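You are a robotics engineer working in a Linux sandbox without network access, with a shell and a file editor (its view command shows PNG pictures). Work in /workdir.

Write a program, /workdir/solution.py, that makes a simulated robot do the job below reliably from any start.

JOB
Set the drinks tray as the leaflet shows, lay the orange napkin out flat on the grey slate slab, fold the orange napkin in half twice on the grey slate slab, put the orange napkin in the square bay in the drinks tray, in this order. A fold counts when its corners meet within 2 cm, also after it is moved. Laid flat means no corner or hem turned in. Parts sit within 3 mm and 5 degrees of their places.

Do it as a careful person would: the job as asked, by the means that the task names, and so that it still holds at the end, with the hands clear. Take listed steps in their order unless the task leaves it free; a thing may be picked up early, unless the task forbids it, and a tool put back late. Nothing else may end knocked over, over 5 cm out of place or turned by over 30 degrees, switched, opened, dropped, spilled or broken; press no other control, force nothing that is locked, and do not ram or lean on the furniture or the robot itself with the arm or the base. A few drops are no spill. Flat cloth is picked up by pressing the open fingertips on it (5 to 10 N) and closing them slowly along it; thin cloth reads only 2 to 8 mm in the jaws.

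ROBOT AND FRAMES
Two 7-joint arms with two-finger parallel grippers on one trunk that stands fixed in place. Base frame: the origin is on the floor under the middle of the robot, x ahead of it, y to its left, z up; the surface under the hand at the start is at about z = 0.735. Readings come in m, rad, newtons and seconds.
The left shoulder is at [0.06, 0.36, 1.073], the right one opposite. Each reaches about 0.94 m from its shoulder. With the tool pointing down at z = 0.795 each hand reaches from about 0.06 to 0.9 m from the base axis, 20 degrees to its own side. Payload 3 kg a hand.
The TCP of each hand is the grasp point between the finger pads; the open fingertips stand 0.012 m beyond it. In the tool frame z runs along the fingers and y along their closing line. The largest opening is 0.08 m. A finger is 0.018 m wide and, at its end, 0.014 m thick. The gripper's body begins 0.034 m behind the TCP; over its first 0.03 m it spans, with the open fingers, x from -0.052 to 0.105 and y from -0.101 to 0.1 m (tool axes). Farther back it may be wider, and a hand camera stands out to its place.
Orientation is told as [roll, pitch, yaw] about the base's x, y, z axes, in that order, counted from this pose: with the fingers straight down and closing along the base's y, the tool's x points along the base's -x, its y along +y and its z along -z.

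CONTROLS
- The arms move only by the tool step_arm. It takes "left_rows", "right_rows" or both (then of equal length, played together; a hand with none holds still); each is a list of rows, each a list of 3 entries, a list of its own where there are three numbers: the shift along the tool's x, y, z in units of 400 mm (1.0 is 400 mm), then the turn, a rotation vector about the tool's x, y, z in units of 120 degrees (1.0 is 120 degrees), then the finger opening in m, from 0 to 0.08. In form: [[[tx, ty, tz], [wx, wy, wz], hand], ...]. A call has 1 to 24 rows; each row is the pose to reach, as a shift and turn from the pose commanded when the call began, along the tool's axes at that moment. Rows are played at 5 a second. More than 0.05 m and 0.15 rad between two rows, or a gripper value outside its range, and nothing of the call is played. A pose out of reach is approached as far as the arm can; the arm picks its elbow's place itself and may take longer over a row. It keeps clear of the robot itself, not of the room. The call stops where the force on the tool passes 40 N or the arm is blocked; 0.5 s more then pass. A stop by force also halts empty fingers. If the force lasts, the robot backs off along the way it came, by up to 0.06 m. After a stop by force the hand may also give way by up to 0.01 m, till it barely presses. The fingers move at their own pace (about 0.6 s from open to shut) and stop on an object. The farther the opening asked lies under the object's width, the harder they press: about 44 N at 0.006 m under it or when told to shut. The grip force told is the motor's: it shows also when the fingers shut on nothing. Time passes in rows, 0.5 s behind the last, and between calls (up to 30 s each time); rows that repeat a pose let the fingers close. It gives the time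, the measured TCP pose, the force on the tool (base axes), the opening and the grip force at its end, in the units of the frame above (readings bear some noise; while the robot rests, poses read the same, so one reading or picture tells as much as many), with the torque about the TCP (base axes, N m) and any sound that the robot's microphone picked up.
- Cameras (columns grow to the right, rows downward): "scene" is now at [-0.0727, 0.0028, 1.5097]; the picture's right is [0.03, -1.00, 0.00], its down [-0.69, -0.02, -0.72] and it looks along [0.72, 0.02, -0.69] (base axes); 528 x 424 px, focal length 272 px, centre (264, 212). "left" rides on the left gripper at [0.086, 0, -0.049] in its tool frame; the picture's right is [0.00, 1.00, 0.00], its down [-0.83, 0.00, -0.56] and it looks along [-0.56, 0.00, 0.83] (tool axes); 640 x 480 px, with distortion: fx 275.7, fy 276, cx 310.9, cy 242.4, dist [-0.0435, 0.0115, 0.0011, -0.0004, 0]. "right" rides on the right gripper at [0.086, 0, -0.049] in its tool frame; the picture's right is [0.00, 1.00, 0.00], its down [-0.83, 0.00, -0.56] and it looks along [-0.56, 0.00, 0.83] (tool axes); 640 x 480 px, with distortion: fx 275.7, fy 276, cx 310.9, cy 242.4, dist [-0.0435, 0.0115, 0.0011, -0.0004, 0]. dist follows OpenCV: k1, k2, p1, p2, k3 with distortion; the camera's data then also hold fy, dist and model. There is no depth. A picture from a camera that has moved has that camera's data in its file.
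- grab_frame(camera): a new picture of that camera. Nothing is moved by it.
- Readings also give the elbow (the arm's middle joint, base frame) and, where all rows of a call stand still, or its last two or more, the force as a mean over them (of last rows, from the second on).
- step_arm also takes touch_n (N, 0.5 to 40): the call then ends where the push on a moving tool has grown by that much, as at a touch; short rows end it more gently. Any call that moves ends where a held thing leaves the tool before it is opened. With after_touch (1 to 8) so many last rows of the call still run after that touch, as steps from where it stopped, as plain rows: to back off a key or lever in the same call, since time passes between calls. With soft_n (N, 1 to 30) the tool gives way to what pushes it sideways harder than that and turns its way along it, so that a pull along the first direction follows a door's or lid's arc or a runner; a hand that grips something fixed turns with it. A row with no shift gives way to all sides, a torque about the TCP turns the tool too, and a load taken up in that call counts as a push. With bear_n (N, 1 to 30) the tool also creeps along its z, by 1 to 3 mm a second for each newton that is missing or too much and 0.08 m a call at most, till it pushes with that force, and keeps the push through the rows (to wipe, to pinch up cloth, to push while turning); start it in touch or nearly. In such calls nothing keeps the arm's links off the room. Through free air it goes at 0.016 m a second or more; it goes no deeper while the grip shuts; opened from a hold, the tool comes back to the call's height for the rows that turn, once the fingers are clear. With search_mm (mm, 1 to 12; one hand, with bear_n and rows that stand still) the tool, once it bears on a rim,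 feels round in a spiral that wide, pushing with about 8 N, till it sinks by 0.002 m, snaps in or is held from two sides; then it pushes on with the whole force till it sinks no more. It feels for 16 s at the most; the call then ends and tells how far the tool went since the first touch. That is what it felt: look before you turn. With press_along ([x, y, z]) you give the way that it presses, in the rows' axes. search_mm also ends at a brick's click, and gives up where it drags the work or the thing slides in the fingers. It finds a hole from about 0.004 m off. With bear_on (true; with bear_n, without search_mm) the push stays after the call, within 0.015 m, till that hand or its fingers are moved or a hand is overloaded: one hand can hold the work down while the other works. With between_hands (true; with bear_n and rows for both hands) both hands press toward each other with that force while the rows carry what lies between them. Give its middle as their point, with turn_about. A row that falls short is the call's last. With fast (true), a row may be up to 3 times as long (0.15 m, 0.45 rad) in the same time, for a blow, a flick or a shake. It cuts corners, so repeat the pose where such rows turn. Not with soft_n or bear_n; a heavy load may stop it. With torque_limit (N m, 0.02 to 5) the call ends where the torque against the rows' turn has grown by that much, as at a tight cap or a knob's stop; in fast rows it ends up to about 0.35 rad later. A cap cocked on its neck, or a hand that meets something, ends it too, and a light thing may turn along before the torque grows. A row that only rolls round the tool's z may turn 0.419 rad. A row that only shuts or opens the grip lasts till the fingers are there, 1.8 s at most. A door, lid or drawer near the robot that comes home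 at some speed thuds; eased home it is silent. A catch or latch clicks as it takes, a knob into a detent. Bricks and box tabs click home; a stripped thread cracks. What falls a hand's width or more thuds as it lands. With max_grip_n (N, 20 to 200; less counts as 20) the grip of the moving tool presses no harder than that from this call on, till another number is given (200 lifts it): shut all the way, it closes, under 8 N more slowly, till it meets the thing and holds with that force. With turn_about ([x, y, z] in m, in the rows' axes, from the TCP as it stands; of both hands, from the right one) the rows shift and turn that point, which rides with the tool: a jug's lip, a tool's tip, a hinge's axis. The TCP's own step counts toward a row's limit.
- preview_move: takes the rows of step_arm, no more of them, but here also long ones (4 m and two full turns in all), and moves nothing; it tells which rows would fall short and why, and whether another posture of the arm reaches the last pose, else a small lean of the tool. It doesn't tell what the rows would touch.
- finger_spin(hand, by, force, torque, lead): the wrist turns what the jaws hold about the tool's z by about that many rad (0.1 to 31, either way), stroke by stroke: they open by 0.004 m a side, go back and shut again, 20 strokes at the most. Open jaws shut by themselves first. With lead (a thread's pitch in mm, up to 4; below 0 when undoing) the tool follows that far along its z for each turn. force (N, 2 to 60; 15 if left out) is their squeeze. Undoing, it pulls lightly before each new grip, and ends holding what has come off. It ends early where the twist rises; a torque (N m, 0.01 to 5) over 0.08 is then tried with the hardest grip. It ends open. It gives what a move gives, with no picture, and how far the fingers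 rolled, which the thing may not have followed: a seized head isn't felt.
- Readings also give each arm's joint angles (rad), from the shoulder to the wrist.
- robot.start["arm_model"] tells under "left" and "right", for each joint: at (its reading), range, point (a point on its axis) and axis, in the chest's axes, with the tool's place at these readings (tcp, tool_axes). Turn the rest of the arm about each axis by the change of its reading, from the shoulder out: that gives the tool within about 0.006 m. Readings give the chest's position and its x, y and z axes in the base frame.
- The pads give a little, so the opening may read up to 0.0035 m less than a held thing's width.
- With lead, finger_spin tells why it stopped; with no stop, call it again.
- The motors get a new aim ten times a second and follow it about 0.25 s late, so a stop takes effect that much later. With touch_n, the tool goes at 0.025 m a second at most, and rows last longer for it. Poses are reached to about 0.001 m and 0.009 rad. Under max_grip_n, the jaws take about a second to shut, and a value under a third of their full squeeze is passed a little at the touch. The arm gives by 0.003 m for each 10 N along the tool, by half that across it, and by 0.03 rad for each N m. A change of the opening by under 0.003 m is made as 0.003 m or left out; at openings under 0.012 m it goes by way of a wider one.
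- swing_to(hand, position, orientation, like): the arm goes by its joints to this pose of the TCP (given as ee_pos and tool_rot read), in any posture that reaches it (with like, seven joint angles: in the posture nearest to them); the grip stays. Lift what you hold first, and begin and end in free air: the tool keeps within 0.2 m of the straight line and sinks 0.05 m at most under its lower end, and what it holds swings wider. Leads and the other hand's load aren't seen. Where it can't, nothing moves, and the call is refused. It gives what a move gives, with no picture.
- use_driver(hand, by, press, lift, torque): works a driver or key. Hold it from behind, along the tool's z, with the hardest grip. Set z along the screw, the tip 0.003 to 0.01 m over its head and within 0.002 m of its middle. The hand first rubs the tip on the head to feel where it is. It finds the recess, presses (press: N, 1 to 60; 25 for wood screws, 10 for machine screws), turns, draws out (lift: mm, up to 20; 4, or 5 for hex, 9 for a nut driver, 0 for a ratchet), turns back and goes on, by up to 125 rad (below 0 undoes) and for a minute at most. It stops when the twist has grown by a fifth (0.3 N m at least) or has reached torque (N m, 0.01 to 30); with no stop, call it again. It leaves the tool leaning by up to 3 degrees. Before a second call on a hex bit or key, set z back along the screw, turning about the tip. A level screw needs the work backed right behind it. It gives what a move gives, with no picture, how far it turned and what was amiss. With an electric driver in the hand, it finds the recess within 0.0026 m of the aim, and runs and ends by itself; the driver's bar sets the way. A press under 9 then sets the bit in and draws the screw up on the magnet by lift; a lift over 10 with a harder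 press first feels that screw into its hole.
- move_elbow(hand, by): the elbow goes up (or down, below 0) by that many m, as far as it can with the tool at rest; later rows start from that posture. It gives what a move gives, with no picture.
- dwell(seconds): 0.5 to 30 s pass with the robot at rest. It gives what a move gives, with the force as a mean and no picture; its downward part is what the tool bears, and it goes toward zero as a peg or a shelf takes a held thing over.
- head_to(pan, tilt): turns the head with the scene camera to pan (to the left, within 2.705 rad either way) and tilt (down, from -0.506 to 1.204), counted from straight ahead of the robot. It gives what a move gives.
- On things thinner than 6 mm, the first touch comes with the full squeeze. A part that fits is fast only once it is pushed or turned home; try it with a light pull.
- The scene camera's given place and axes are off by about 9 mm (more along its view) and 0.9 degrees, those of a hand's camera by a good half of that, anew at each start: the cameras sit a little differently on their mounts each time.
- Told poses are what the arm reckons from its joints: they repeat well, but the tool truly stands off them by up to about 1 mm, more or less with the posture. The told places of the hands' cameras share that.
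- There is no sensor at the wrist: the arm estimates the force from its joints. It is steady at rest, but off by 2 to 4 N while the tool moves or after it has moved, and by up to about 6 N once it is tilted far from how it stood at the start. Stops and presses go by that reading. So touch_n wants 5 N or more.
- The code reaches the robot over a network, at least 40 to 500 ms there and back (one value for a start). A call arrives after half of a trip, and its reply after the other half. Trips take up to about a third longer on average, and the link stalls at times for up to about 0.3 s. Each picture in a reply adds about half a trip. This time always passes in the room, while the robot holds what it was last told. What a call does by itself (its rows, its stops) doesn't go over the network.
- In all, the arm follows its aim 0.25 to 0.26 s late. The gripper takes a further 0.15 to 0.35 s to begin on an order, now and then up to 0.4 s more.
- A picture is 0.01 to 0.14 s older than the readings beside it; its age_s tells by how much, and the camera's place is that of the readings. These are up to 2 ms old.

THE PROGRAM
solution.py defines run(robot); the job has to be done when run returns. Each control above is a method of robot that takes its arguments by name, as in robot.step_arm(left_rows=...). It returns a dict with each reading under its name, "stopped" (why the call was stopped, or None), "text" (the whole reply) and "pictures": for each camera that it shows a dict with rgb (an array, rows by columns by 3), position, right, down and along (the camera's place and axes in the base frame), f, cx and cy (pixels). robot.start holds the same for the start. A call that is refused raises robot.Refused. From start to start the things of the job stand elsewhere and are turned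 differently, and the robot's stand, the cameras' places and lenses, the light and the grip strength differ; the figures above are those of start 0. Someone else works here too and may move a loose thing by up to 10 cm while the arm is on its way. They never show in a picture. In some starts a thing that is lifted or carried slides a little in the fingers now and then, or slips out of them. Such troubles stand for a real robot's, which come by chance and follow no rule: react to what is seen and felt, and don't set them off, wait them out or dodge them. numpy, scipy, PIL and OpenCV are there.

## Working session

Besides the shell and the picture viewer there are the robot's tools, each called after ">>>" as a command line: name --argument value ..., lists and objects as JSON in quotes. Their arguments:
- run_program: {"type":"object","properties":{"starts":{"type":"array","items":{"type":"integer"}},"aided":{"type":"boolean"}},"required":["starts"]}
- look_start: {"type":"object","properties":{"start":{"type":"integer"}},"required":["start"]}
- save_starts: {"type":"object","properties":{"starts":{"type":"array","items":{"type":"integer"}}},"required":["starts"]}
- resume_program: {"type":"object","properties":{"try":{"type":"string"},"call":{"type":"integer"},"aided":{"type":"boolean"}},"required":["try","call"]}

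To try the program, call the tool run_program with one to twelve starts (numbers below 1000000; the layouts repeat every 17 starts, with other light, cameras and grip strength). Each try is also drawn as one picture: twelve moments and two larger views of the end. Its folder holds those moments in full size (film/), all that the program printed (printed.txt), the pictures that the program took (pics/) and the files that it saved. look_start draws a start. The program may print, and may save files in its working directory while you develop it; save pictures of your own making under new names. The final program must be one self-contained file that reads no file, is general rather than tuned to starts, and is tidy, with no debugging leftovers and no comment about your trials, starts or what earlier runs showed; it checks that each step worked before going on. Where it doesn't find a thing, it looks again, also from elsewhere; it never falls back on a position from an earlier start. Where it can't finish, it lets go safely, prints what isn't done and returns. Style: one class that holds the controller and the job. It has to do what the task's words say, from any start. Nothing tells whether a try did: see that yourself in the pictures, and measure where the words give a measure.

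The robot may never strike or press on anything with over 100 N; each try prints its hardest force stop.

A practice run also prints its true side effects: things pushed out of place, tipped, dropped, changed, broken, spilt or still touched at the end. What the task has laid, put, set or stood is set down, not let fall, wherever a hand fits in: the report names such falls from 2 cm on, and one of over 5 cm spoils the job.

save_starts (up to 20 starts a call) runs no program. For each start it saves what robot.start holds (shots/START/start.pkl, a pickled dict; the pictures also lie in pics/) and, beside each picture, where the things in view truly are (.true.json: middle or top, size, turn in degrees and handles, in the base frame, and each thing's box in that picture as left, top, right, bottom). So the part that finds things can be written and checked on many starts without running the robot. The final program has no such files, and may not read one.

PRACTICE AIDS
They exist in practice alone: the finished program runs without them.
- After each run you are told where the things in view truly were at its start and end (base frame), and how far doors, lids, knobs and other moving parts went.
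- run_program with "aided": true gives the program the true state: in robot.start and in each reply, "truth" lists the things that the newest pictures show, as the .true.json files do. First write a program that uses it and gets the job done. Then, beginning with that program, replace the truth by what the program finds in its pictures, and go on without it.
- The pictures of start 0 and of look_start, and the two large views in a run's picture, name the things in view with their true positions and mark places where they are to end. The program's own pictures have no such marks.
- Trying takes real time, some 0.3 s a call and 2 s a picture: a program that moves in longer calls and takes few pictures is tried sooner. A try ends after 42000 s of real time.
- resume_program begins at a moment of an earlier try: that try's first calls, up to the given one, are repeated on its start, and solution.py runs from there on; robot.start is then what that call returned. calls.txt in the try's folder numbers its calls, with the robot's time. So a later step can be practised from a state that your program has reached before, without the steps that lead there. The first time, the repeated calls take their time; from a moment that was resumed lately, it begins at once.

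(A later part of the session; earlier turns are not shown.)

```bash
cd /workdir && cat dev/p7_clothvision.py dev/p8_cloth.py
```

```text
    # -------------------------------------------------------- seeing the napkin

    def find_slab(self, view):
        """The slab's low and high corner: the grey patch, with the napkin on it, left of the tray."""
        places = self.grid((0.45, self.tray[1]), (1.0, self.tray[1] + 0.7), 0.002)
        colours, seen = self.plan_view(view, at(places, TABLE))
        red, yellow, light = self.tones(view, colours)
        grey = seen & (red > -0.25) & (red + yellow < 0.08) & (light < -0.2)
        grey = self.largest(ndimage.binary_opening(grey, np.ones((5, 5))))
        self.slab = np.array([[places[grey][:, k][order].item() for k, order in enumerate(ends)]
                              for ends in np.argsort(places[grey], axis=0)[[40, -40]]])
        border = self.grid(self.slab[0] + (-0.012, 0.03), (self.slab[0, 0] + 0.012, self.slab[1, 1] - 0.03), 0.0005)
        slope = ndimage.gaussian_filter(self.plan_view(view, at(border, TABLE))[0], (1.5, 4, 0), order=(1, 0, 0))
        self.slab[0, 0] = np.median(border[length(slope).argmax(axis=0), 0, 0])
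        tray_end = self.on_tray(TRAY_HALF * np.array([(1, 1), (1, -1), (-1, 1), (-1, -1)]))[:, 1].max()
        self.stage = np.array([self.slab[:, 0].mean(), (max(tray_end + 0.02, self.slab[0, 1]) + self.slab[1, 1]) / 2])
        beside = self.grid((self.slab[0, 0], self.slab[1, 1] + 0.028), self.slab[1] + (0.05, 0.2), 0.015).reshape(-1, 2)
        self.heap = np.concatenate([at(beside, TABLE + 0.01), at(beside, TABLE + 0.03), at(beside + (0, 0.07), TABLE + 0.05)])

    @property
    def edge(self):
        """How far ahead the table begins."""
        return self.slab[0, 0] - TABLE_MARGIN

    @staticmethod
    def largest(mask):
        labels, count = ndimage.label(mask)
        return labels == 1 + np.bincount(labels.ravel(), minlength=2)[1:].argmax()

    def in_bay(self, points, margin=0.0):
        return np.all(np.abs(self.in_tray(points) - BAY_MIDDLE) < BAY_HALF - margin, axis=-1)

    def see_napkin(self, view, height=TABLE + 0.002, area=None):
        """The napkin's outline, anticlockwise in steps of 2 mm."""
        low, high = self.slab + [[0.003 - TABLE_MARGIN, -0.14], [0.06, 0.1]] if area is None else area
        places = self.grid(low, high, 0.001)
        colours, seen = self.plan_view(view, at(places, height))
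        red, yellow, light = self.tones(view, colours)
        plain = np.all((places > self.slab[0] + 0.005) & (places < self.slab[1] - 0.005), axis=-1)
        plain &= np.any(np.abs(self.in_tray(places)) > TRAY_HALF + [0.03, 0.015], axis=-1)
        plain |= self.in_bay(places, 0.005)
        orange = np.where(plain, red > 0.25, ((red > 0.56) | (red > yellow + 0.24)) & (light > -0.55))
        mask = ndimage.binary_fill_holes(self.largest(ndimage.binary_opening(orange & seen, np.ones((3, 3)))))
        if mask.sum() < 3000:
            return None
        contour = max(cv2.findContours(mask.T.astype(np.uint8), cv2.RETR_EXTERNAL, cv2.CHAIN_APPROX_NONE)[0], key=len)[::-1, 0]
        contour = low + 0.001 * ndimage.gaussian_filter1d(contour.astype(float), 1.5, axis=0, mode="wrap")
        run = np.append(0.0, np.cumsum(length(np.diff(contour, axis=0))))
        outline = np.column_stack([np.interp(np.arange(0, run[-1], 0.002), run, values) for values in contour.T])
        napkin = SimpleNamespace(outline=outline, share=1e-6 * mask.sum() / NAPKIN ** 2, centre=places[mask].mean(axis=0),
                                 corners=self.outline_corners(outline), points=self.quadrilateral(outline))
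        napkin.sides = np.roll(napkin.points, -1, axis=0) - napkin.points
        napkin.whole = np.array([self.is_whole(outline, self.corner_near(napkin, point)) for point in napkin.points])
        return napkin

    @staticmethod
    def straight_run(points):
        """Direction and length of the straight stretch with which a piece of outline begins."""
        for count in range(8, len(points)):
            way = unit(points[count] - points[2])
            if np.abs((points[2:count] - points[2]) @ across(way)).max() > 0.0015 + 0.00004 * count:
                break
        return unit(points[min(count - 1, 20)] - points[2]), 0.002 * (count - 1)

    def outline_corners(self, outline):
        """The outline's sharp points, each with the two edges that leave it."""
        turn = wrap(bearing(np.roll(outline, -10, axis=0) - outline) - bearing(outline - np.roll(outline, 10, axis=0)))
        corners = []
        for index in np.flatnonzero((turn == ndimage.maximum_filter1d(turn, 15, mode="wrap")) & (turn > 0.7)):
            piece = outline.take(index + np.arange(-10, 11), axis=0, mode="wrap")
            index += np.argmax(piece[5:-5] @ across(piece[0] - piece[-1])) - 5
            around = np.roll(outline, -index, axis=0)
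            ways, runs = zip(self.straight_run(around), self.straight_run(np.roll(around[::-1], 1, axis=0)))
            corners.append(SimpleNamespace(index=index, point=around[0], ways=np.array(ways), runs=np.array(runs)))
        return corners

    def corner_near(self, napkin, point, reach=0.015):
        return min((c for c in napkin.corners if length(c.point - point) < reach), key=lambda c: length(c.point - point), default=None)

    @staticmethod
    def quadrilateral(outline):
        """The four points of an outline that enclose the most, anticlockwise from the near right one."""
        diagonals = heading(np.radians(cv2.minAreaRect(outline.astype(np.float32))[2] + np.arange(45, 360, 90)))
        points = outline[np.argmax(outline @ diagonals.T, axis=0)]
        for k in list(range(4)) * 2:
            points[k] = outline[np.argmax(outline @ across(points[k - 1] - points[k - 3]))]
        return np.roll(points, -points.sum(axis=1).argmin(), axis=0)

    @staticmethod
    def is_whole(outline, corner):
        """Whether two straight hems run right up to this point and meet there squarely."""
        if corner is None:
            return False
        around = np.roll(outline, -corner.index, axis=0)
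        starts, ways = around[[9, -9]], unit(around[[24, -24]] - around[[9, -9]])
        return abs(ways[0] @ ways[1]) < 0.26 and np.abs(np.sum((corner.point - starts) * across(ways), axis=1)).max() < 0.008

    @staticmethod
    def depth_in(napkin, point):
        return cv2.pointPolygonTest(napkin.outline.astype(np.float32), point.tolist(), True)
    # ------------------------------------------------------ handling the napkin

    def reaching(self, hand, position, yaw):
        """The pose at this place that leans away from the shoulder no more than the reach calls for."""
        about = np.cross(unit(at(position - self.shoulder[hand], 0.0)), UP)
        axes = rotation(np.arange(0, 1.1, 0.01)[:, None] * about) @ attitude(yaw)
        return position, axes[np.argmax(np.minimum(self.spare_reach(hand, position, axes), 0.008))]

    def on_cloth(self, spot):
        return at(spot, ON_CLOTH + (TRAY_FLOOR - TABLE) * self.in_bay(spot))

    def footing(self, hand, spot, yaws, opening=0.044, height=0.0):
        """Tool axes that set both fingertips on this spot with room round the hand, or None."""
        yaws = [yaw for yaw in yaws if abs(wrap(yaw - self.easy_yaw(hand, at(spot, TABLE)))) < 2.7]
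        if not yaws or (not height and spot[0] < self.edge + 0.005):
            return None
        axes = Rotation.from_euler("yz", list(itertools.product(LEANS, yaws))).as_matrix() @ FINGERS_DOWN
        positions = np.tile(self.on_cloth(spot) + height * UP, (len(axes), 1))
        fits = np.minimum(self.spare_reach(hand, positions + 0.02 * UP, axes), self.clearance(hand, positions, axes, opening, self.obstacles())) > 0.007
        return axes[fits.argmax()] if fits.any() else None

    def either_way(self, hand, spot, yaw):
        easy = self.easy_yaw(hand, at(spot, TABLE))
        return sorted((yaw, yaw + np.pi), key=lambda angle: abs(wrap(angle - easy)))

    def check_arrival(self, hand, position):
        if length(self.pose(hand)[0] - position) > 0.012:
            raise Mishap(f"the {hand} hand did not get to its place")

    @staticmethod
    def check_room(hand, axes):
        if axes is None:
            raise Mishap(f"the {hand} hand has no room at the napkin")

    def hover(self, hand, spot, axes, opening=0.044, height=0.08):
        self.check_room(hand, axes)
        self.travel(hand, at(spot, TABLE + height), axes, opening)
        self.check_arrival(hand, at(spot, TABLE + height))

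    def touch_down(self, hand, spot, axes):
        self.move(hand, self.on_cloth(spot) + 0.016 * UP, axes, step=0.012)
        self.move(hand, self.on_cloth(spot) - 0.0135 * UP, axes, step=0.005, touch_n=6)
        self.check_arrival(hand, self.on_cloth(spot))

    def pinch(self, hand, spot, axes):
        """Press the open fingertips on the cloth and close them slowly along it."""
        self.check_room(hand, axes)
        self.touch_down(hand, spot, axes)
        for _ in range(3):
            openings = [min(self.width(hand), 0.08), *np.arange(min(self.width(hand), 0.08), 0.004, -0.005), 0.0, 0.0]
            if not self.fingers(hand, openings, bear_n=7, press_along=(-UP @ axes).tolist(), max_grip_n=20):
                break
        self.fingers(hand, [0.0])
        self.pinching.add(hand)
        self.check_pinches()

    def check_pinches(self):
        for hand in self.pinching:
            if self.width(hand) < 0.0008:
                raise Mishap(f"the napkin is not in the {hand} hand")

    def carry(self, routes, step=0.02):
        """Take the napkin through stops of (spot, height over the table, yaw), as many for each hand, easing in and out."""
        stops = {hand: np.array([(*self.pose(hand)[0], self.yaw_of(hand))] + [(*spot, TABLE + height, yaw) for spot, height, yaw in route])
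                 for hand, route in routes.items()}
        run = np.append(0.0, np.cumsum(np.max([length(np.diff(stop, axis=0) * (1, 1, 1, 0.2)) for stop in stops.values()], axis=0)))
        count = np.arange(1, int(run[-1] / step) + 5)
        speeds = np.minimum(np.minimum(count, count[::-1]), 4)
        rows = {hand: np.column_stack([np.interp(run[-1] * np.cumsum(speeds) / speeds.sum(), run, values) for values in stop.T])
                for hand, stop in stops.items()}
        self.together({hand: [self.reaching(hand, row[:3], row[3]) for row in rows[hand]] for hand in rows})
        self.check_pinches()
        for hand, stop in stops.items():
            self.check_arrival(hand, stop[-1, :3])

    def lay(self, ends, way, drop, run_up, step=0.02):
        """Bring the hanging napkin in on a gentle slope, so that its lower end trails, and lay it down up to the given stops."""
        routes = {hand: [(spot - (drop + run_up) * way, drop + 0.03, yaw), (spot - (drop - 0.025) * way, drop - 0.025, yaw), (spot, height, yaw)]
                  for hand, (spot, height, yaw) in ends.items()}
        self.carry({hand: route[:1] for hand, route in routes.items()})
        self.carry({hand: route[1:] for hand, route in routes.items()}, step)

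    def yaw_of(self, hand):
        return self.lean_and_twist(hand, *self.pose(hand))[1]

    def release(self, hands):
        self.play({hand: [(self.pose(hand)[0] + lift * UP, self.pose(hand)[1], 0.04) for lift in (0, 0, 0, 0, 0.01, 0.025, 0.04, 0.06)]
                   for hand in hands})
        self.pinching -= set(hands)

    def put_down(self):
        """Lower whatever the hands still have of the napkin over the slab, and let go of it."""
        for hand in [hand for hand in HANDS if hand not in self.pinching or self.width(hand) < 0.0008]:
            self.release([hand])
            if hand == "right" or self.pinching - {hand}:
                self.park(hand)
        if self.pinching:
            spots = {hand: np.maximum(self.pose(hand)[0][:2], (self.edge + 0.06, -np.inf)) for hand in self.pinching}
            height = max(TABLE + 0.04, *(self.pose(hand)[0][2] for hand in spots))
            if len(spots) == 1 and height > TABLE + 0.06 and all(spot[1] > self.slab[0, 1] - 0.05 or spot[0] < self.edge + 0.11 for spot in spots.values()):
                spots = {hand: self.stage if hand == "left" else self.right_place() for hand in spots}
            self.together({hand: [self.reaching(hand, at(spot, z), self.yaw_of(hand)) for z in (height, TABLE + 0.035)]
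                           for hand, spot in spots.items()}, step=0.02)
            self.release(spots)

    def drag(self, start, end, yaw, turn=0.0, opening=0.07):
        """Press the left fingertips on the napkin, and slide and turn it."""
        easy = self.easy_yaw("left", at(start, TABLE))
        yaw = easy - turn / 2 + wrap(yaw - easy + turn / 2, np.pi)
        shares = np.linspace(0, 1, 2 + int(abs(turn) / 0.8))
        spots = start + shares[:, None] * (end - start)
        for first in self.either_way("left", start, yaw) if abs(turn) < 0.8 else [yaw]:
            route = [self.footing("left", spot, [first + share * turn], opening) for spot, share in zip(spots, shares)]
            if all(axes is not None for axes in route):
                break
        else:
            raise Mishap("the left hand has no room to slide the napkin")
        self.hover("left", start, route[0], opening)
        self.touch_down("left", start, route[0])
        self.through("left", list(zip(at(spots, self.pose("left")[0][2]), route)), step=0.008, bear_n=4, press_along=(-UP @ route[0]).tolist())
        self.move("left", self.pose("left")[0] + 0.05 * UP, step=0.015)

    def view_from_above(self, spot):
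        self.make_room_for("left")
        axes = attitude(0.0, 0.39)
        self.travel("left", *self.within_reach("left", at(spot, TABLE + 0.33) - axes @ EYE, axes), 0.08)
        return self.look("left")

    def survey_napkin(self):
        for shift in ((-0.03, 0.0), (-0.06, -0.12), (-0.06, 0.1)):
            napkin = self.see_napkin(self.view_from_above(self.stage + shift))
            if napkin:
                return napkin
        raise Mishap("the napkin is not on the slab")

    def find_napkin(self):
        """The napkin on the slab, brought back there if it lies in the bay or before the tray."""
        with contextlib.suppress(Mishap):
            return self.survey_napkin()
        front = np.array([self.edge + 0.08, self.tray[1]])
        for middle in (self.on_tray(BAY_MIDDLE), front + (0, 0.1), front - (0, 0.12)):
            hand = "left" if middle[1] > -0.05 else "right"
            napkin = self.see_round(hand, middle)
            grips = [(spot, self.footing(hand, spot, YAWS[::6], 0.06))
                     for spot in (napkin.centre, *(napkin.centre + napkin.points) / 2)] if napkin else []
            for spot, axes in [grip for grip in grips if grip[1] is not None][:1]:
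                self.hover(hand, spot, axes, 0.06)
                self.pinch(hand, spot, axes)
                self.carry({hand: [(stop, 0.38, self.yaw_of(hand)) for stop in (spot, (front[0], spot[1]), self.right_place())]})
                self.put_down()
                return self.survey_napkin()
        raise Unfinished("the napkin is nowhere within reach")

    def see_round(self, hand, middle):
        """What there is of the napkin round a place in the bay or beside the slab."""
        self.make_room_for(hand)
        axes = attitude(0.0, 0.2)
        self.travel(hand, *self.within_reach(hand, at(middle - (0.06, 0.0), TABLE + 0.26) - axes @ EYE, axes), 0.08)
        area = np.maximum(middle - 0.15, (self.edge + 0.004, -np.inf)), middle + 0.15
        return self.see_napkin(self.look(hand), self.on_cloth(middle)[2] - 0.008, area)

    def corner_below(self, hand, point, reach):
        """The napkin's corner at this point, as the hand hovering over it sees it now."""
        napkin = self.see_napkin(self.look(hand))
        corner = napkin and self.corner_near(napkin, point, reach)
        if not corner:
            raise Mishap("the napkin no longer lies where it was seen")
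        return corner

    # ----------------------------------------------------- spreading the napkin

    def right_place(self):
        """Where the right hand holds the napkin's near right corner."""
        return np.array([self.slab[0, 0] + 0.08, self.stage[1] - 0.125])

    def corner_grip(self, hand, point, side, inset=0.0):
        """Where and how to take a corner so that a hem, at best that towards the other hand, stands uncreased between the pads."""
        top = -SIDE[hand] * across(side)
        for (along, inward), turn in itertools.product(((top, side), (side, top)), (0.0, 0.3, -0.3)):
            spot = point + 0.013 * along + inset * inward
            axes = self.footing(hand, spot, [bearing(along) + turn])
            if axes is not None:
                break
        return spot, axes

    def pinch_corner(self, hand, point, side, reach=0.03):
        for inset in (0.003, 0.006, 0.012):
            self.hover(hand, *self.corner_grip(hand, point, side))
            point = self.corner_below(hand, point, reach).point
            with contextlib.suppress(Mishap):
                return self.pinch(hand, *self.corner_grip(hand, point, side, inset))
            self.release([hand])
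            self.check_pinches()
        raise Mishap(f"the {hand} hand does not get hold of the napkin's corner")

    def hem_grips(self, napkin):
        """Grips some way along the edges that leave the corners, the best first."""
        grips = []
        for corner, k in itertools.product(napkin.corners, (0, 1)):
            run = np.clip(corner.runs[k] - 0.025, 0.025, 0.065)
            index = corner.index + (1 - 2 * k) * int(run / 0.002)
            before, point, after = napkin.outline.take([index - 6, index, index + 6], axis=0, mode="wrap")
            inward = across(unit(after - before))
            spot = point + 0.017 * inward
            axes = self.footing("left", spot, self.either_way("left", spot, bearing(after - before)))
            merit = (min(corner.runs[k], 0.13) + min(corner.runs[1 - k], 0.05)) * (1 + self.is_whole(napkin.outline, corner))
            if axes is not None:
                grips.append((merit, spot, axes))
        return [grip[1:] for grip in sorted(grips, key=lambda grip: -grip[0])]

    def trail(self):
        """Let the napkin hang from the left hand and lay it down so that its lowest corner lies before the right hand."""
        goal = bend = self.right_place() - (0.035, 0.03)
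        for _ in range(3):
            end = bend + (0.05, 0.27)
            self.make_room_for("left")
            self.carry({"left": [((self.pose("left")[0][:2] + self.stage) / 2, 0.3, self.yaw_of("left")), (bend + (0.02, 0.1), 0.39, 0.0),
                                 (bend - (0, 0.25), 0.37, 0.0)]}, 0.035)
            self.carry({"left": [(bend, 0.24, 0.0), (end, 0.05, -0.4)]})
            self.travel("right", at(goal - (0, 0.03), TABLE + 0.19), attitude(ABREAST["right"]), 0.08)
            napkin = self.see_napkin(self.look("right"))
            tip = max(napkin.corners if napkin else [], key=lambda corner: length(corner.point - end), default=None)
            if not tip or length(tip.point - end) < 0.22:
                break
            if self.corner_grip("right", tip.point, tip.ways[0])[1] is not None:
                return tip
            bend = goal + np.clip(bend - tip.point, -0.03, (0.03, 0.0))
        raise Mishap("no corner of the napkin came within the right hand's reach")

    def hang(self, spot, angle, most, yaws):
        """Lift the napkin with both hands, the right one over the spot, and part them till it is taut."""
        spots = {hand: self.pose(hand)[0][:2] for hand in HANDS}
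        span = min(length(spots["left"] - spots["right"]), most)
        ends = {"left": spot + span * heading(angle), "right": spot}
        self.carry({hand: [(spots[hand], 0.14, self.yaw_of(hand)), (ends[hand], 0.29, yaws[hand])] for hand in HANDS})
        self.move("left", at(spot + (most + 0.002) * heading(angle), TABLE + 0.29), step=0.004, touch_n=6)
        self.check_pinches()
        return length(self.pose("left")[0] - self.pose("right")[0]) - 0.004

    def open_out(self, napkin, attempt):
        """Get two neighbouring corners of the napkin into the hands, however it lies."""
        grips = self.hem_grips(napkin) or [(napkin.centre, self.footing("left", napkin.centre, YAWS[::6]))]
        spot, axes = grips[attempt % len(grips)]
        self.hover("left", spot, axes)
        self.pinch("left", spot, axes)
        tip = self.trail()
        self.pinch_corner("right", tip.point, tip.ways[0])
        place, yaws = self.right_place(), {"left": self.yaw_of("left"), "right": ABREAST["right"]}
        span = self.hang(place + (-0.07, 0.04), 1.0, 0.34, yaws)
        slant = min(np.clip(np.arccos(min(NAPKIN / (span + 0.035), 1.0)), 0.4, 0.75) + 0.2,
                    np.arcsin(min((self.slab[1, 1] - 0.065 - place[1]) / span, 1.0)))
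        self.lay({"left": (place + span * heading(slant), 0.03, yaws["left"]), "right": (place, 0.035, yaws["right"])},
                 heading(slant + 0.15 - np.pi / 2), 0.19, 0.06)
        self.release(["left"])
        axes = attitude(ABREAST["left"], 0.39)
        self.travel("left", at(self.stage + (-0.07, 0.12), TABLE + 0.3) - axes @ EYE, axes, 0.08)
        napkin = self.see_napkin(self.look("left"))
        corners = [corner for corner in napkin.corners if length(corner.point - place) > 0.14] if napkin else []
        if not corners:
            raise Mishap("no second corner of the napkin came to light")
        corner = max(corners, key=lambda corner: corner.point @ heading(slant + 1.75))
        apart = place - corner.point
        self.carry({"right": [(corner.point + max(length(apart), 0.23) * unit(apart), 0.03, bearing(-apart))]})
        self.pinch_corner("left", corner.point, corner.ways[1], 0.05)

    def take_near_corners(self, napkin):
        along = unit(napkin.sides[3])
        self.hover("left", napkin.points[3] - 0.1 * along, attitude(ABREAST["left"]), height=0.16)
        self.pinch_corner("right", napkin.points[0], across(along))
        self.pinch_corner("left", napkin.points[3], across(along), 0.04)

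    def lay_out(self):
        """Hang the napkin from two corners and lay it down with those over the table's edge, where they fall open."""
        span = self.hang(self.stage - (0.06, 0.117), np.pi / 2, NAPKIN - 0.022, ABREAST)
        shoulder = self.shoulder["right"]
        middle = self.stage[1] - 0.025 * ramp(self.stage[1] - shoulder[1], 0.7, 0.745)
        lanes = {hand: middle + SIDE[hand] * span / 2 for hand in HANDS}
        far = shoulder[0] + np.sqrt(0.925 ** 2 - (lanes["right"] - shoulder[1]) ** 2)
        near = np.clip(far - 0.3, self.edge - 0.055, self.edge - 0.045)
        self.lay({hand: (np.array([near, lanes[hand]]), 0.012, ABREAST[hand]) for hand in HANDS}, HEMS[3], 0.255, min(far - near - 0.255, 0.1))
        self.release(HANDS)

    def draw_hem(self, napkin, k, goal):
        """Slide the napkin by one hem till that lies square with its middle at the goal."""
        side = unit(napkin.sides[k])
        starts = np.linspace(napkin.points[k] + napkin.sides[k] / 2 + 0.035 * across(side), napkin.centre, 8)
        start = max(starts, key=lambda point: min(0.012, *(self.depth_in(napkin, point + off * side) for off in (-0.04, 0.04))))
        turn = np.clip(wrap(bearing(across(HEMS[k])) - bearing(side)), -0.5, 0.5)
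        self.drag(start, goal - 0.035 * HEMS[k] + start - starts[0], bearing(across(side)), turn)

    def lies_flat(self, napkin):
        on_slab = np.all((napkin.points > self.slab[0]) & (napkin.points < self.slab[1]))
        return on_slab and napkin.whole.all() and napkin.share > 0.985 and length(napkin.sides).min() > NAPKIN - 0.012

    def spread_napkin(self):
        """Open the napkin, lay it down and draw it smooth, as often as it takes to see it lie flat."""
        goals = (self.stage[0] - 0.015, self.folding_lane(NAPKIN)) + NAPKIN / 2 * HEMS
        drawn = smoothed = laid = failed = 0
        for _ in range(self.ROUNDS):
            try:
                napkin = self.find_napkin()
                if self.lies_flat(napkin):
                    return napkin
                near_hem = napkin.whole[[0, 3]].all() and abs(length(napkin.sides[3]) - NAPKIN + 0.005) < 0.02
                if napkin.outline[:, 0].min() < self.slab[0, 0] + 0.005 and napkin.share > 0.35 and not drawn:
                    drawn += 1
                    self.draw_hem(napkin, 1, goals[1])
                elif napkin.whole.all() and napkin.share > 0.7 + 0.07 * smoothed and smoothed < 4:
                    smoothed += 1
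                    k = np.sum((goals - napkin.points - napkin.sides / 2) * HEMS, axis=1).argmax()
                    self.draw_hem(napkin, k, goals[k] + 0.008 * HEMS[k])
                elif (near_hem or napkin.share > 0.92) and laid < 2:
                    laid += 1
                    if self.corner_grip("right", napkin.points[0] + (0.01, 0), across(unit(napkin.sides[3])))[1] is None:
                        self.draw_hem(napkin, 3, goals[3] + 0.02 * HEMS[3])
                        continue
                    drawn = smoothed = 0
                    self.take_near_corners(napkin)
                    self.lay_out()
                else:
                    drawn = smoothed = laid = 0
                    self.open_out(napkin, failed // 2)
                    self.lay_out()
                failed = 0
            except Mishap as mishap:
                self.note(mishap)
                failed += 1
                self.put_down()
        raise Unfinished("the napkin does not lie flat")
```

```bash
cd /workdir && cat dev/p9_fold.py && cat dev/p1_motion.py
```

```text
    # ------------------------------------------- folding and stowing the napkin

    @staticmethod
    def tip_pose(hand, spot, height, tilt, apart=0.0, turn=0.0):
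        """The pose with the fingertips here, the jaws closing fore and aft, and the fingers tilted to point ahead."""
        axes = rotation(turn * UP) @ rotation([0.0, -tilt, 0.0]) @ attitude(ABREAST[hand], -apart)
        return at(spot, TABLE + height) - FINGER[0][0] * axes[:, 2], axes

    def folding_pose(self, hand, spot, height, apart, turn=0.0):
        """The pose as upright and as near to this height as the reach and the room allow, and its tilt."""
        tilts = np.arange(0.0, 0.9, 0.02)
        positions, axes = map(np.array, zip(*(self.tip_pose(hand, spot, height + 0.015 * tilt, tilt, apart, turn) for tilt in tilts)))
        positions[:, 2] = np.maximum(positions[:, 2], TABLE + 0.006 - (axes[:, 2] @ HAND_CORNERS.T).min(axis=1))
        room = self.clearance(hand, positions, axes, 0.02, self.obstacles())
        best = np.argmax(5 * np.minimum(room, 0.005) + np.minimum(self.spare_reach(hand, positions, axes), 0.003))
        return self.within_reach(hand, positions[best], axes[best]), tilts[best]

    def slide_out(self, napkin, lane):
        """Draw the near hem out over the table's edge; gives its two corners."""
        self.draw_hem(napkin, 3, np.array([self.edge - OVERHANG, lane]))
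        depths, napkin = length(napkin.sides[[0, 2]]), self.survey_napkin()
        ends = napkin.outline[np.abs(napkin.outline[:, 0] - self.edge - 0.012) < 0.004, 1]
        hems = napkin.points[[1, 2], 0] - depths
        self.note((hems, self.edge))
        if len(ends) < 4 or np.abs(hems - self.edge + OVERHANG).max() > 0.012:
            raise Mishap("the napkin's hem does not lie along the table's edge")
        hems = (hems + self.edge - OVERHANG) / 2
        return {"right": np.array([hems[0], ends.min()]), "left": np.array([hems[1], ends.max()])}

    def scoop(self, lanes, apart):
        """Raise a finger of each hand under the overhanging hem and close the other one on it, which takes all layers."""
        def pose(hand, back, height, opening=0.08, aside=0.0):
            ahead, up = (-back, height) + opening / 2 * heading(SCOOP_TILT) + FINGER[0][1] * apart[hand] * across(heading(SCOOP_TILT))
            return self.tip_pose(hand, (self.edge + ahead, lanes[hand] + SIDE[hand] * aside), up, SCOOP_TILT, apart[hand])

        self.make_room_for(next(iter(lanes)))
        for hand in lanes:
            position, axes = pose(hand, 0.05, 0.13, aside=0.05)
            upright = position + 0.06 * UP, attitude(ABREAST[hand])
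            if not self.swing_arm(hand, *upright, EDGE_POSTURES[hand][0]):
                self.travel(hand, *upright)
                self.swing_arm(hand, *upright, EDGE_POSTURES[hand][0])
            self.swing_arm(hand, position, axes, EDGE_POSTURES[hand][1])
            self.move(hand, *pose(hand, 0.04, 0.06, aside=0.05), 0.08)
        for stops, step in ((((0.045, 0.04), (0.045, -0.027)), 0.02), (((0.002, -0.027), (0.002, -0.027), (0.002, 0.004)), 0.006)):
            self.together({hand: [pose(hand, *stop) for stop in stops] for hand in lanes}, step)
            for hand in lanes:
                self.check_arrival(hand, pose(hand, *stops[-1])[0])
        self.play({hand: [(*pose(hand, 0.002, 0.005, w), max(w - 0.004, 0.0)) for w in np.linspace(0.08, 0.0, 21)] for hand in lanes}, max_grip_n=20)
        self.play({hand: [(*pose(hand, 0.002, 0.005, 0.0), 0.0)] for hand in lanes})
        self.pinching |= set(lanes)
        self.rel('shut')
        self.check_pinches()

    def take_hem(self, napkin, lane, insets, apart):
        """Get the near hem into the hands, each so far in from the corner named for it; gives the corners and the hands' lanes."""
        depth = length(napkin.sides[0])
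        for _ in range(3):
            try:
                corners = self.slide_out(napkin, lane)
                lanes = {hand: corners[side][1] - SIDE[side] * inset for hand, (side, inset) in insets.items()}
                self.scoop(lanes, apart)
                return corners, lanes
            except Mishap as mishap:
                self.note(mishap)
                self.release(insets)
                self.draw_hem(self.survey_napkin(), 1, np.array([self.slab[0, 0] + 0.015 + depth, lane]))
                napkin = self.survey_napkin()
                if abs(length(napkin.sides[[0, 2]]) - depth).max() > 0.012:
                    break
        raise Mishap("the hands do not get hold of the napkin's hem")

    def far_corner(self, hand, point):
        """The corner near this point where the far hem of the lying half meets its side."""
        napkin = self.see_napkin(self.look(hand), TABLE + 0.004)
        ahead, out = ((napkin.outline - point) * (1, SIDE[hand])).T if napkin else np.zeros((2, 0))
        side = out[(np.abs(ahead + 0.04) < 0.018) & (np.abs(out) < 0.045)]
        end = ahead[(np.abs(out - np.median(side) + 0.035) < 0.025) & (np.abs(ahead) < 0.045)] if len(side) else []
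        if len(end) < 5:
            raise Mishap("the napkin has not followed the hands")
        return point + (np.median(end), SIDE[hand] * np.median(side))

    def folding_lane(self, width):
        """Where the middle of a napkin this wide has to lie for the right hand to fold it most upright."""
        lanes = np.arange(self.slab[0, 1] + 0.02 + width / 2, self.slab[1, 1] - 0.012 - width / 2, 0.007)
        return min(lanes, key=lambda lane: 0.1 * abs(lane - self.stage[1]) + sum(
            self.folding_pose("right", (self.slab[0, 0] + ahead, lane - width / 2 + INSET), 0.009, 0.24)[1] for ahead in (0.115, 0.125, 0.145)))

    def fold(self, napkin, width):
        """Take the near corners over to the far ones."""
        lane, apart = self.folding_lane(width), {"left": 0.12 * (width < NAPKIN), "right": 0.24}
        corners, lanes = self.take_hem(napkin, lane, {hand: (hand, INSET) for hand in HANDS}, apart)
        spare = {hand: self.edge - corners[hand][0] + 0.006 for hand in HANDS}

        def go(spots, stops, step, turn=0.0):
            routes = {hand: [self.folding_pose(hand, spot + ahead * heading(turn), height, apart[hand], turn)[0] for ahead, height in stops]
                      for hand, spot in spots.items()}
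            self.together(routes, step)
            self.check_pinches()
            for hand in self.pinching:
                self.check_arrival(hand, routes[hand][-1][0])

        far, shift = self.slab[0, 0] + 0.008 + NAPKIN / 2, lane - width / 2 - corners["right"][1]
        spots = {hand: np.array([far - NAPKIN + spare[hand], lanes[hand] + shift]) for hand in HANDS}
        go(spots, ((0.055, 0.025), (0.0, 0.025), (0.04, 0.072), (0.108, 0.1)), 0.012)
        goals = {hand: self.far_corner(hand, np.array([far, corners[hand][1] + shift])) for hand in HANDS}
        self.rel('apex', [])
        line = unit(goals["left"] - goals["right"])
        spots = {hand: goals[hand] - SIDE[hand] * (INSET - 0.004) * line + spare[hand] * across(line) for hand in HANDS}
        go(spots, ((-0.03, 0.036), (0.0, 0.009)), 0.008, bearing(-across(line)))
        self.rel('down')
        self.play({hand: [(*self.pose(hand), 0.02)] * 3 for hand in HANDS})
        self.pinching.clear()
        go(spots, ((0.01, 0.01), (0.02, 0.01), (0.03, 0.01), (0.02, 0.06)), 0.008, bearing(-across(line)))
        self.smooth_hem((goals["left"] + goals["right"]) / 2, 0.003 + 0.0025 * NAPKIN / width)
        return self.check_folded(self.survey_napkin(), width)

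    def smooth_hem(self, middle, height):
        """Stroke the open fingers out over the far hem, so that it does not stay standing."""
        self.make_room_for("left")
        axes = attitude()
        self.hover("left", middle - (0.05, 0.0), axes, 0.07, 0.06)
        stops = (-0.045, 0.016), (-0.022, 0.014), (-0.005, height), (-0.005, height), (0.0, 0.04)
        self.through("left", [(at(middle + (ahead, 0.0), TABLE + FINGER[0][0] + up), axes) for ahead, up in stops], step=0.008)

    def check_folded(self, napkin, width):
        """A layer that sticks out or is turned in shows in the outline's size or shape."""
        excess = length(napkin.sides[:3]) - (NAPKIN / 2, width, NAPKIN / 2)
        frame = napkin.points.astype(np.float32)
        bulge = max(abs(cv2.pointPolygonTest(frame, point.tolist(), True)) for point in napkin.outline)
        self.note((excess, bulge))
        if excess.max() > 0.017 or excess.min() < -0.02 or bulge > 0.016:
            raise Mishap("the napkin's corners do not meet")
        return napkin

    def turn_napkin(self, napkin, turn, goal):
        """Press on the folded napkin's middle, turn it, and slide it to lie square at the goal."""
        place = np.array([goal[0], self.stage[1]])
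        for _ in range(4):
            middle, askew = napkin.points.mean(axis=0), bearing(across(napkin.sides[3] - napkin.sides[1]) + napkin.sides[0] - napkin.sides[2])
            if not turn and abs(askew) < 0.15 and length(middle - goal) < 0.02:
                return napkin
            self.drag(middle, place, askew + np.pi / 2 * (length(napkin.sides[0]) > 0.2), turn - askew, 0.08)
            napkin, place, turn = self.survey_napkin(), goal, 0.0
        raise Mishap("the napkin does not follow the fingers")

    def stow(self, napkin):
        """Take the folded napkin by its four hems, near the corners, and lay it in the bay."""
        bay = self.on_tray(BAY_MIDDLE)
        hand, turn = "left" if bay[1] > self.tray[1] else "right", wrap(self.tray[2] + np.pi / 2, np.pi)
        lane = min(self.stage[1], self.shoulder[hand][1] + 0.655)
        napkin = self.turn_napkin(napkin, np.pi, np.array([self.slab[0, 0] + 0.09, lane]))
        corners, lanes = self.take_hem(napkin, lane, {hand: ("right", 0.045)}, {hand: 0.0})
        lane = lanes[hand]
        middle = bay + (lane - (corners["left"][1] + corners["right"][1]) / 2) * across(heading(turn))

        def over_bay(ahead, height, tilt=SCOOP_TILT):
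            return self.within_reach(hand, *self.tip_pose(hand, middle + ahead * heading(turn), height, tilt, 0.0, turn))

        for route, step in (([self.tip_pose(hand, (self.edge + 0.06, lane), 0.14, SCOOP_TILT)], 0.012),
                            ([self.tip_pose(hand, (self.edge + 0.07, middle[1]), 0.15, SCOOP_TILT), over_bay(0.05, 0.155), over_bay(0.075, 0.14)], 0.02),
                            ([over_bay(0.04, 0.112), over_bay(-0.005, 0.075), over_bay(-0.046, 0.027, 0.5)], 0.01)):
            self.through(hand, route, step=step)
            self.rel('stow', ['scene', hand])
            self.check_pinches()
            self.check_arrival(hand, route[-1][0])
        self.fingers(hand, [0.02] * 3)
        self.pinching.clear()
        self.through(hand, [over_bay(-0.086, 0.067, 0.5)], step=0.008)
        napkin = self.see_round(hand, bay)
        if not napkin or not self.in_bay(self.check_folded(napkin, NAPKIN / 2).outline, -0.004).all():
            raise Mishap("the napkin does not lie within the bay")

    # ------------------------------------------------------------------ the job

    def serve_napkin(self):
        """Spread, fold and stow the napkin, beginning anew if a step spoils it."""
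        self.find_slab(self.view_from_above(np.array([0.69, self.tray[1] + 0.37])))
        for _ in range(5):
            try:
                self.steps_done = 1
                napkin = self.spread_napkin()
                self.steps_done = 2
                napkin = self.fold(napkin, NAPKIN)
                napkin = self.turn_napkin(napkin, np.pi / 2, np.array([self.slab[0, 0] + 0.15, self.folding_lane(NAPKIN / 2)]))
                napkin = self.fold(napkin, NAPKIN / 2)
                self.steps_done = 3
                self.stow(napkin)
                return
            except Mishap as mishap:
                self.note(mishap)
                self.put_down()
        raise Unfinished("the napkin does not stay folded")

    def free_hands(self):
        """Lower what the hands hold till it touches, let go of it and bring them clear."""
        if self.pinching:
            self.put_down()
        for hand in HANDS:
            if self.held[hand]:
                part = self.carried(hand)
                for spot in self.halfway_spots(part, 0.04)[:1]:
                    self.bring(hand, self.pose(hand)[0] + spot - part.foot + 0.04 * UP, self.pose(hand)[1])
                self.move(hand, at(self.pose(hand)[0], TABLE), step=0.005, touch_n=6)
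                self.let_go(hand, self.carried(hand))
        for hand in sorted(HANDS, key=lambda hand: -self.pose(hand)[0][0]):
            self.park(hand)

    def run(self):
        try:
            self.set_tray()
            self.serve_napkin()
        except (Unfinished, self.robot.Refused) as trouble:
            print(f"Not done: {', '.join(STEPS[self.steps_done:])} ({trouble})")
        finally:
            with contextlib.suppress(self.robot.Refused):
                self.free_hands()
class DrinksTrayJob:
    def __init__(self, robot):
        self.robot = robot
        self.state = dict(robot.start)
        self.opening = {hand: 0.08 for hand in HANDS}
        chest = np.array(self.state["chest position"])
        self.shoulder = {hand: chest + self.state["arm_model"][hand]["point"][0] for hand in HANDS}
        self.mount = {camera: np.zeros(6) for camera in (*HANDS, "scene")}
        self.white = {camera: np.array([210.0, 203.0, 183.0]) for camera in self.mount}
        self.tray = self.slab = self.stage = None
        self.steps_done = 0
        self.parts = []
        self.held = {hand: None for hand in HANDS}
        self.pinching = set()
        self.leaflet = self.heap = np.zeros((0, 3))

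    # ------------------------------------------------------------------ motion

    def pose(self, hand):
        roll, pitch, yaw = self.state[hand + "_tool_rot"]
        return np.array(self.state[hand + "_ee_pos"]), attitude(yaw, pitch, roll)

    def width(self, hand):
        return self.state[hand + "_width"]

    def play(self, paths, **options):
        """Run equally long lists of (position, axes, opening), one a hand; gives the reason of a stop."""
        while any(paths.values()):
            lead = max(self.rows_needed(self.pose(hand), path[0], 0.048, 0.145) for hand, path in paths.items())
            paths = {hand: self.line(self.pose(hand), path[0], lead, path[0][2]) + path[1:] for hand, path in paths.items()}
            rows = {}
            for hand, path in paths.items():
                origin, axes = self.pose(hand)
                self.opening[hand] = path[:24][-1][2]
                rows[hand + "_rows"] = [[((p - origin) @ axes / 0.4).tolist(), (turn_between(axes, r) / np.radians(120)).tolist(), float(w)]
                                        for p, r, w in path[:24]]
            self.state.update(self.robot.step_arm(**rows, **options))
            if self.state["stopped"]:
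                return self.state["stopped"]
            paths = {hand: path[24:] for hand, path in paths.items()}
        return None

    @staticmethod
    def rows_needed(start, end, step, turn=0.13):
        return max(1, int(np.ceil(max(length(end[0] - start[0]) / step, length(turn_between(start[1], end[1])) / turn))))

    @staticmethod
    def line(start, end, count, opening):
        rotvec = turn_between(start[1], end[1])
        return [(start[0] + (end[0] - start[0]) * s, turned(start[1], rotvec * s), opening)
                for s in np.arange(1, count + 1) / count]

    def through(self, hand, poses, opening=None, step=0.04, **options):
        """Move one hand along straight lines through the poses."""
        opening = self.opening[hand] if opening is None else opening
        path, last = [], self.pose(hand)
        for pose in poses:
            path += self.line(last, pose, self.rows_needed(last, pose, step), opening)
            last = pose
        return self.play({hand: path}, **options)

    def move(self, hand, position=None, axes=None, opening=None, step=0.04, **options):
        position = self.pose(hand)[0] if position is None else np.asarray(position, float)
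        axes = self.pose(hand)[1] if axes is None else axes
        return self.through(hand, [(position, axes)], opening, step, **options)

    def together(self, routes, step=0.04, **options):
        """Move both hands in time with each other through as many poses each."""
        paths, last = {hand: [] for hand in routes}, {hand: self.pose(hand) for hand in routes}
        for poses in zip(*routes.values()):
            count = max(self.rows_needed(last[hand], pose, step) for hand, pose in zip(routes, poses))
            for hand, pose in zip(routes, poses):
                paths[hand] += self.line(last[hand], pose, count, self.opening[hand])
                last[hand] = pose
        return self.play(paths, **options)

    def fingers(self, hand, openings, **options):
        return self.play({hand: [(*self.pose(hand), w) for w in openings]}, **options)
```

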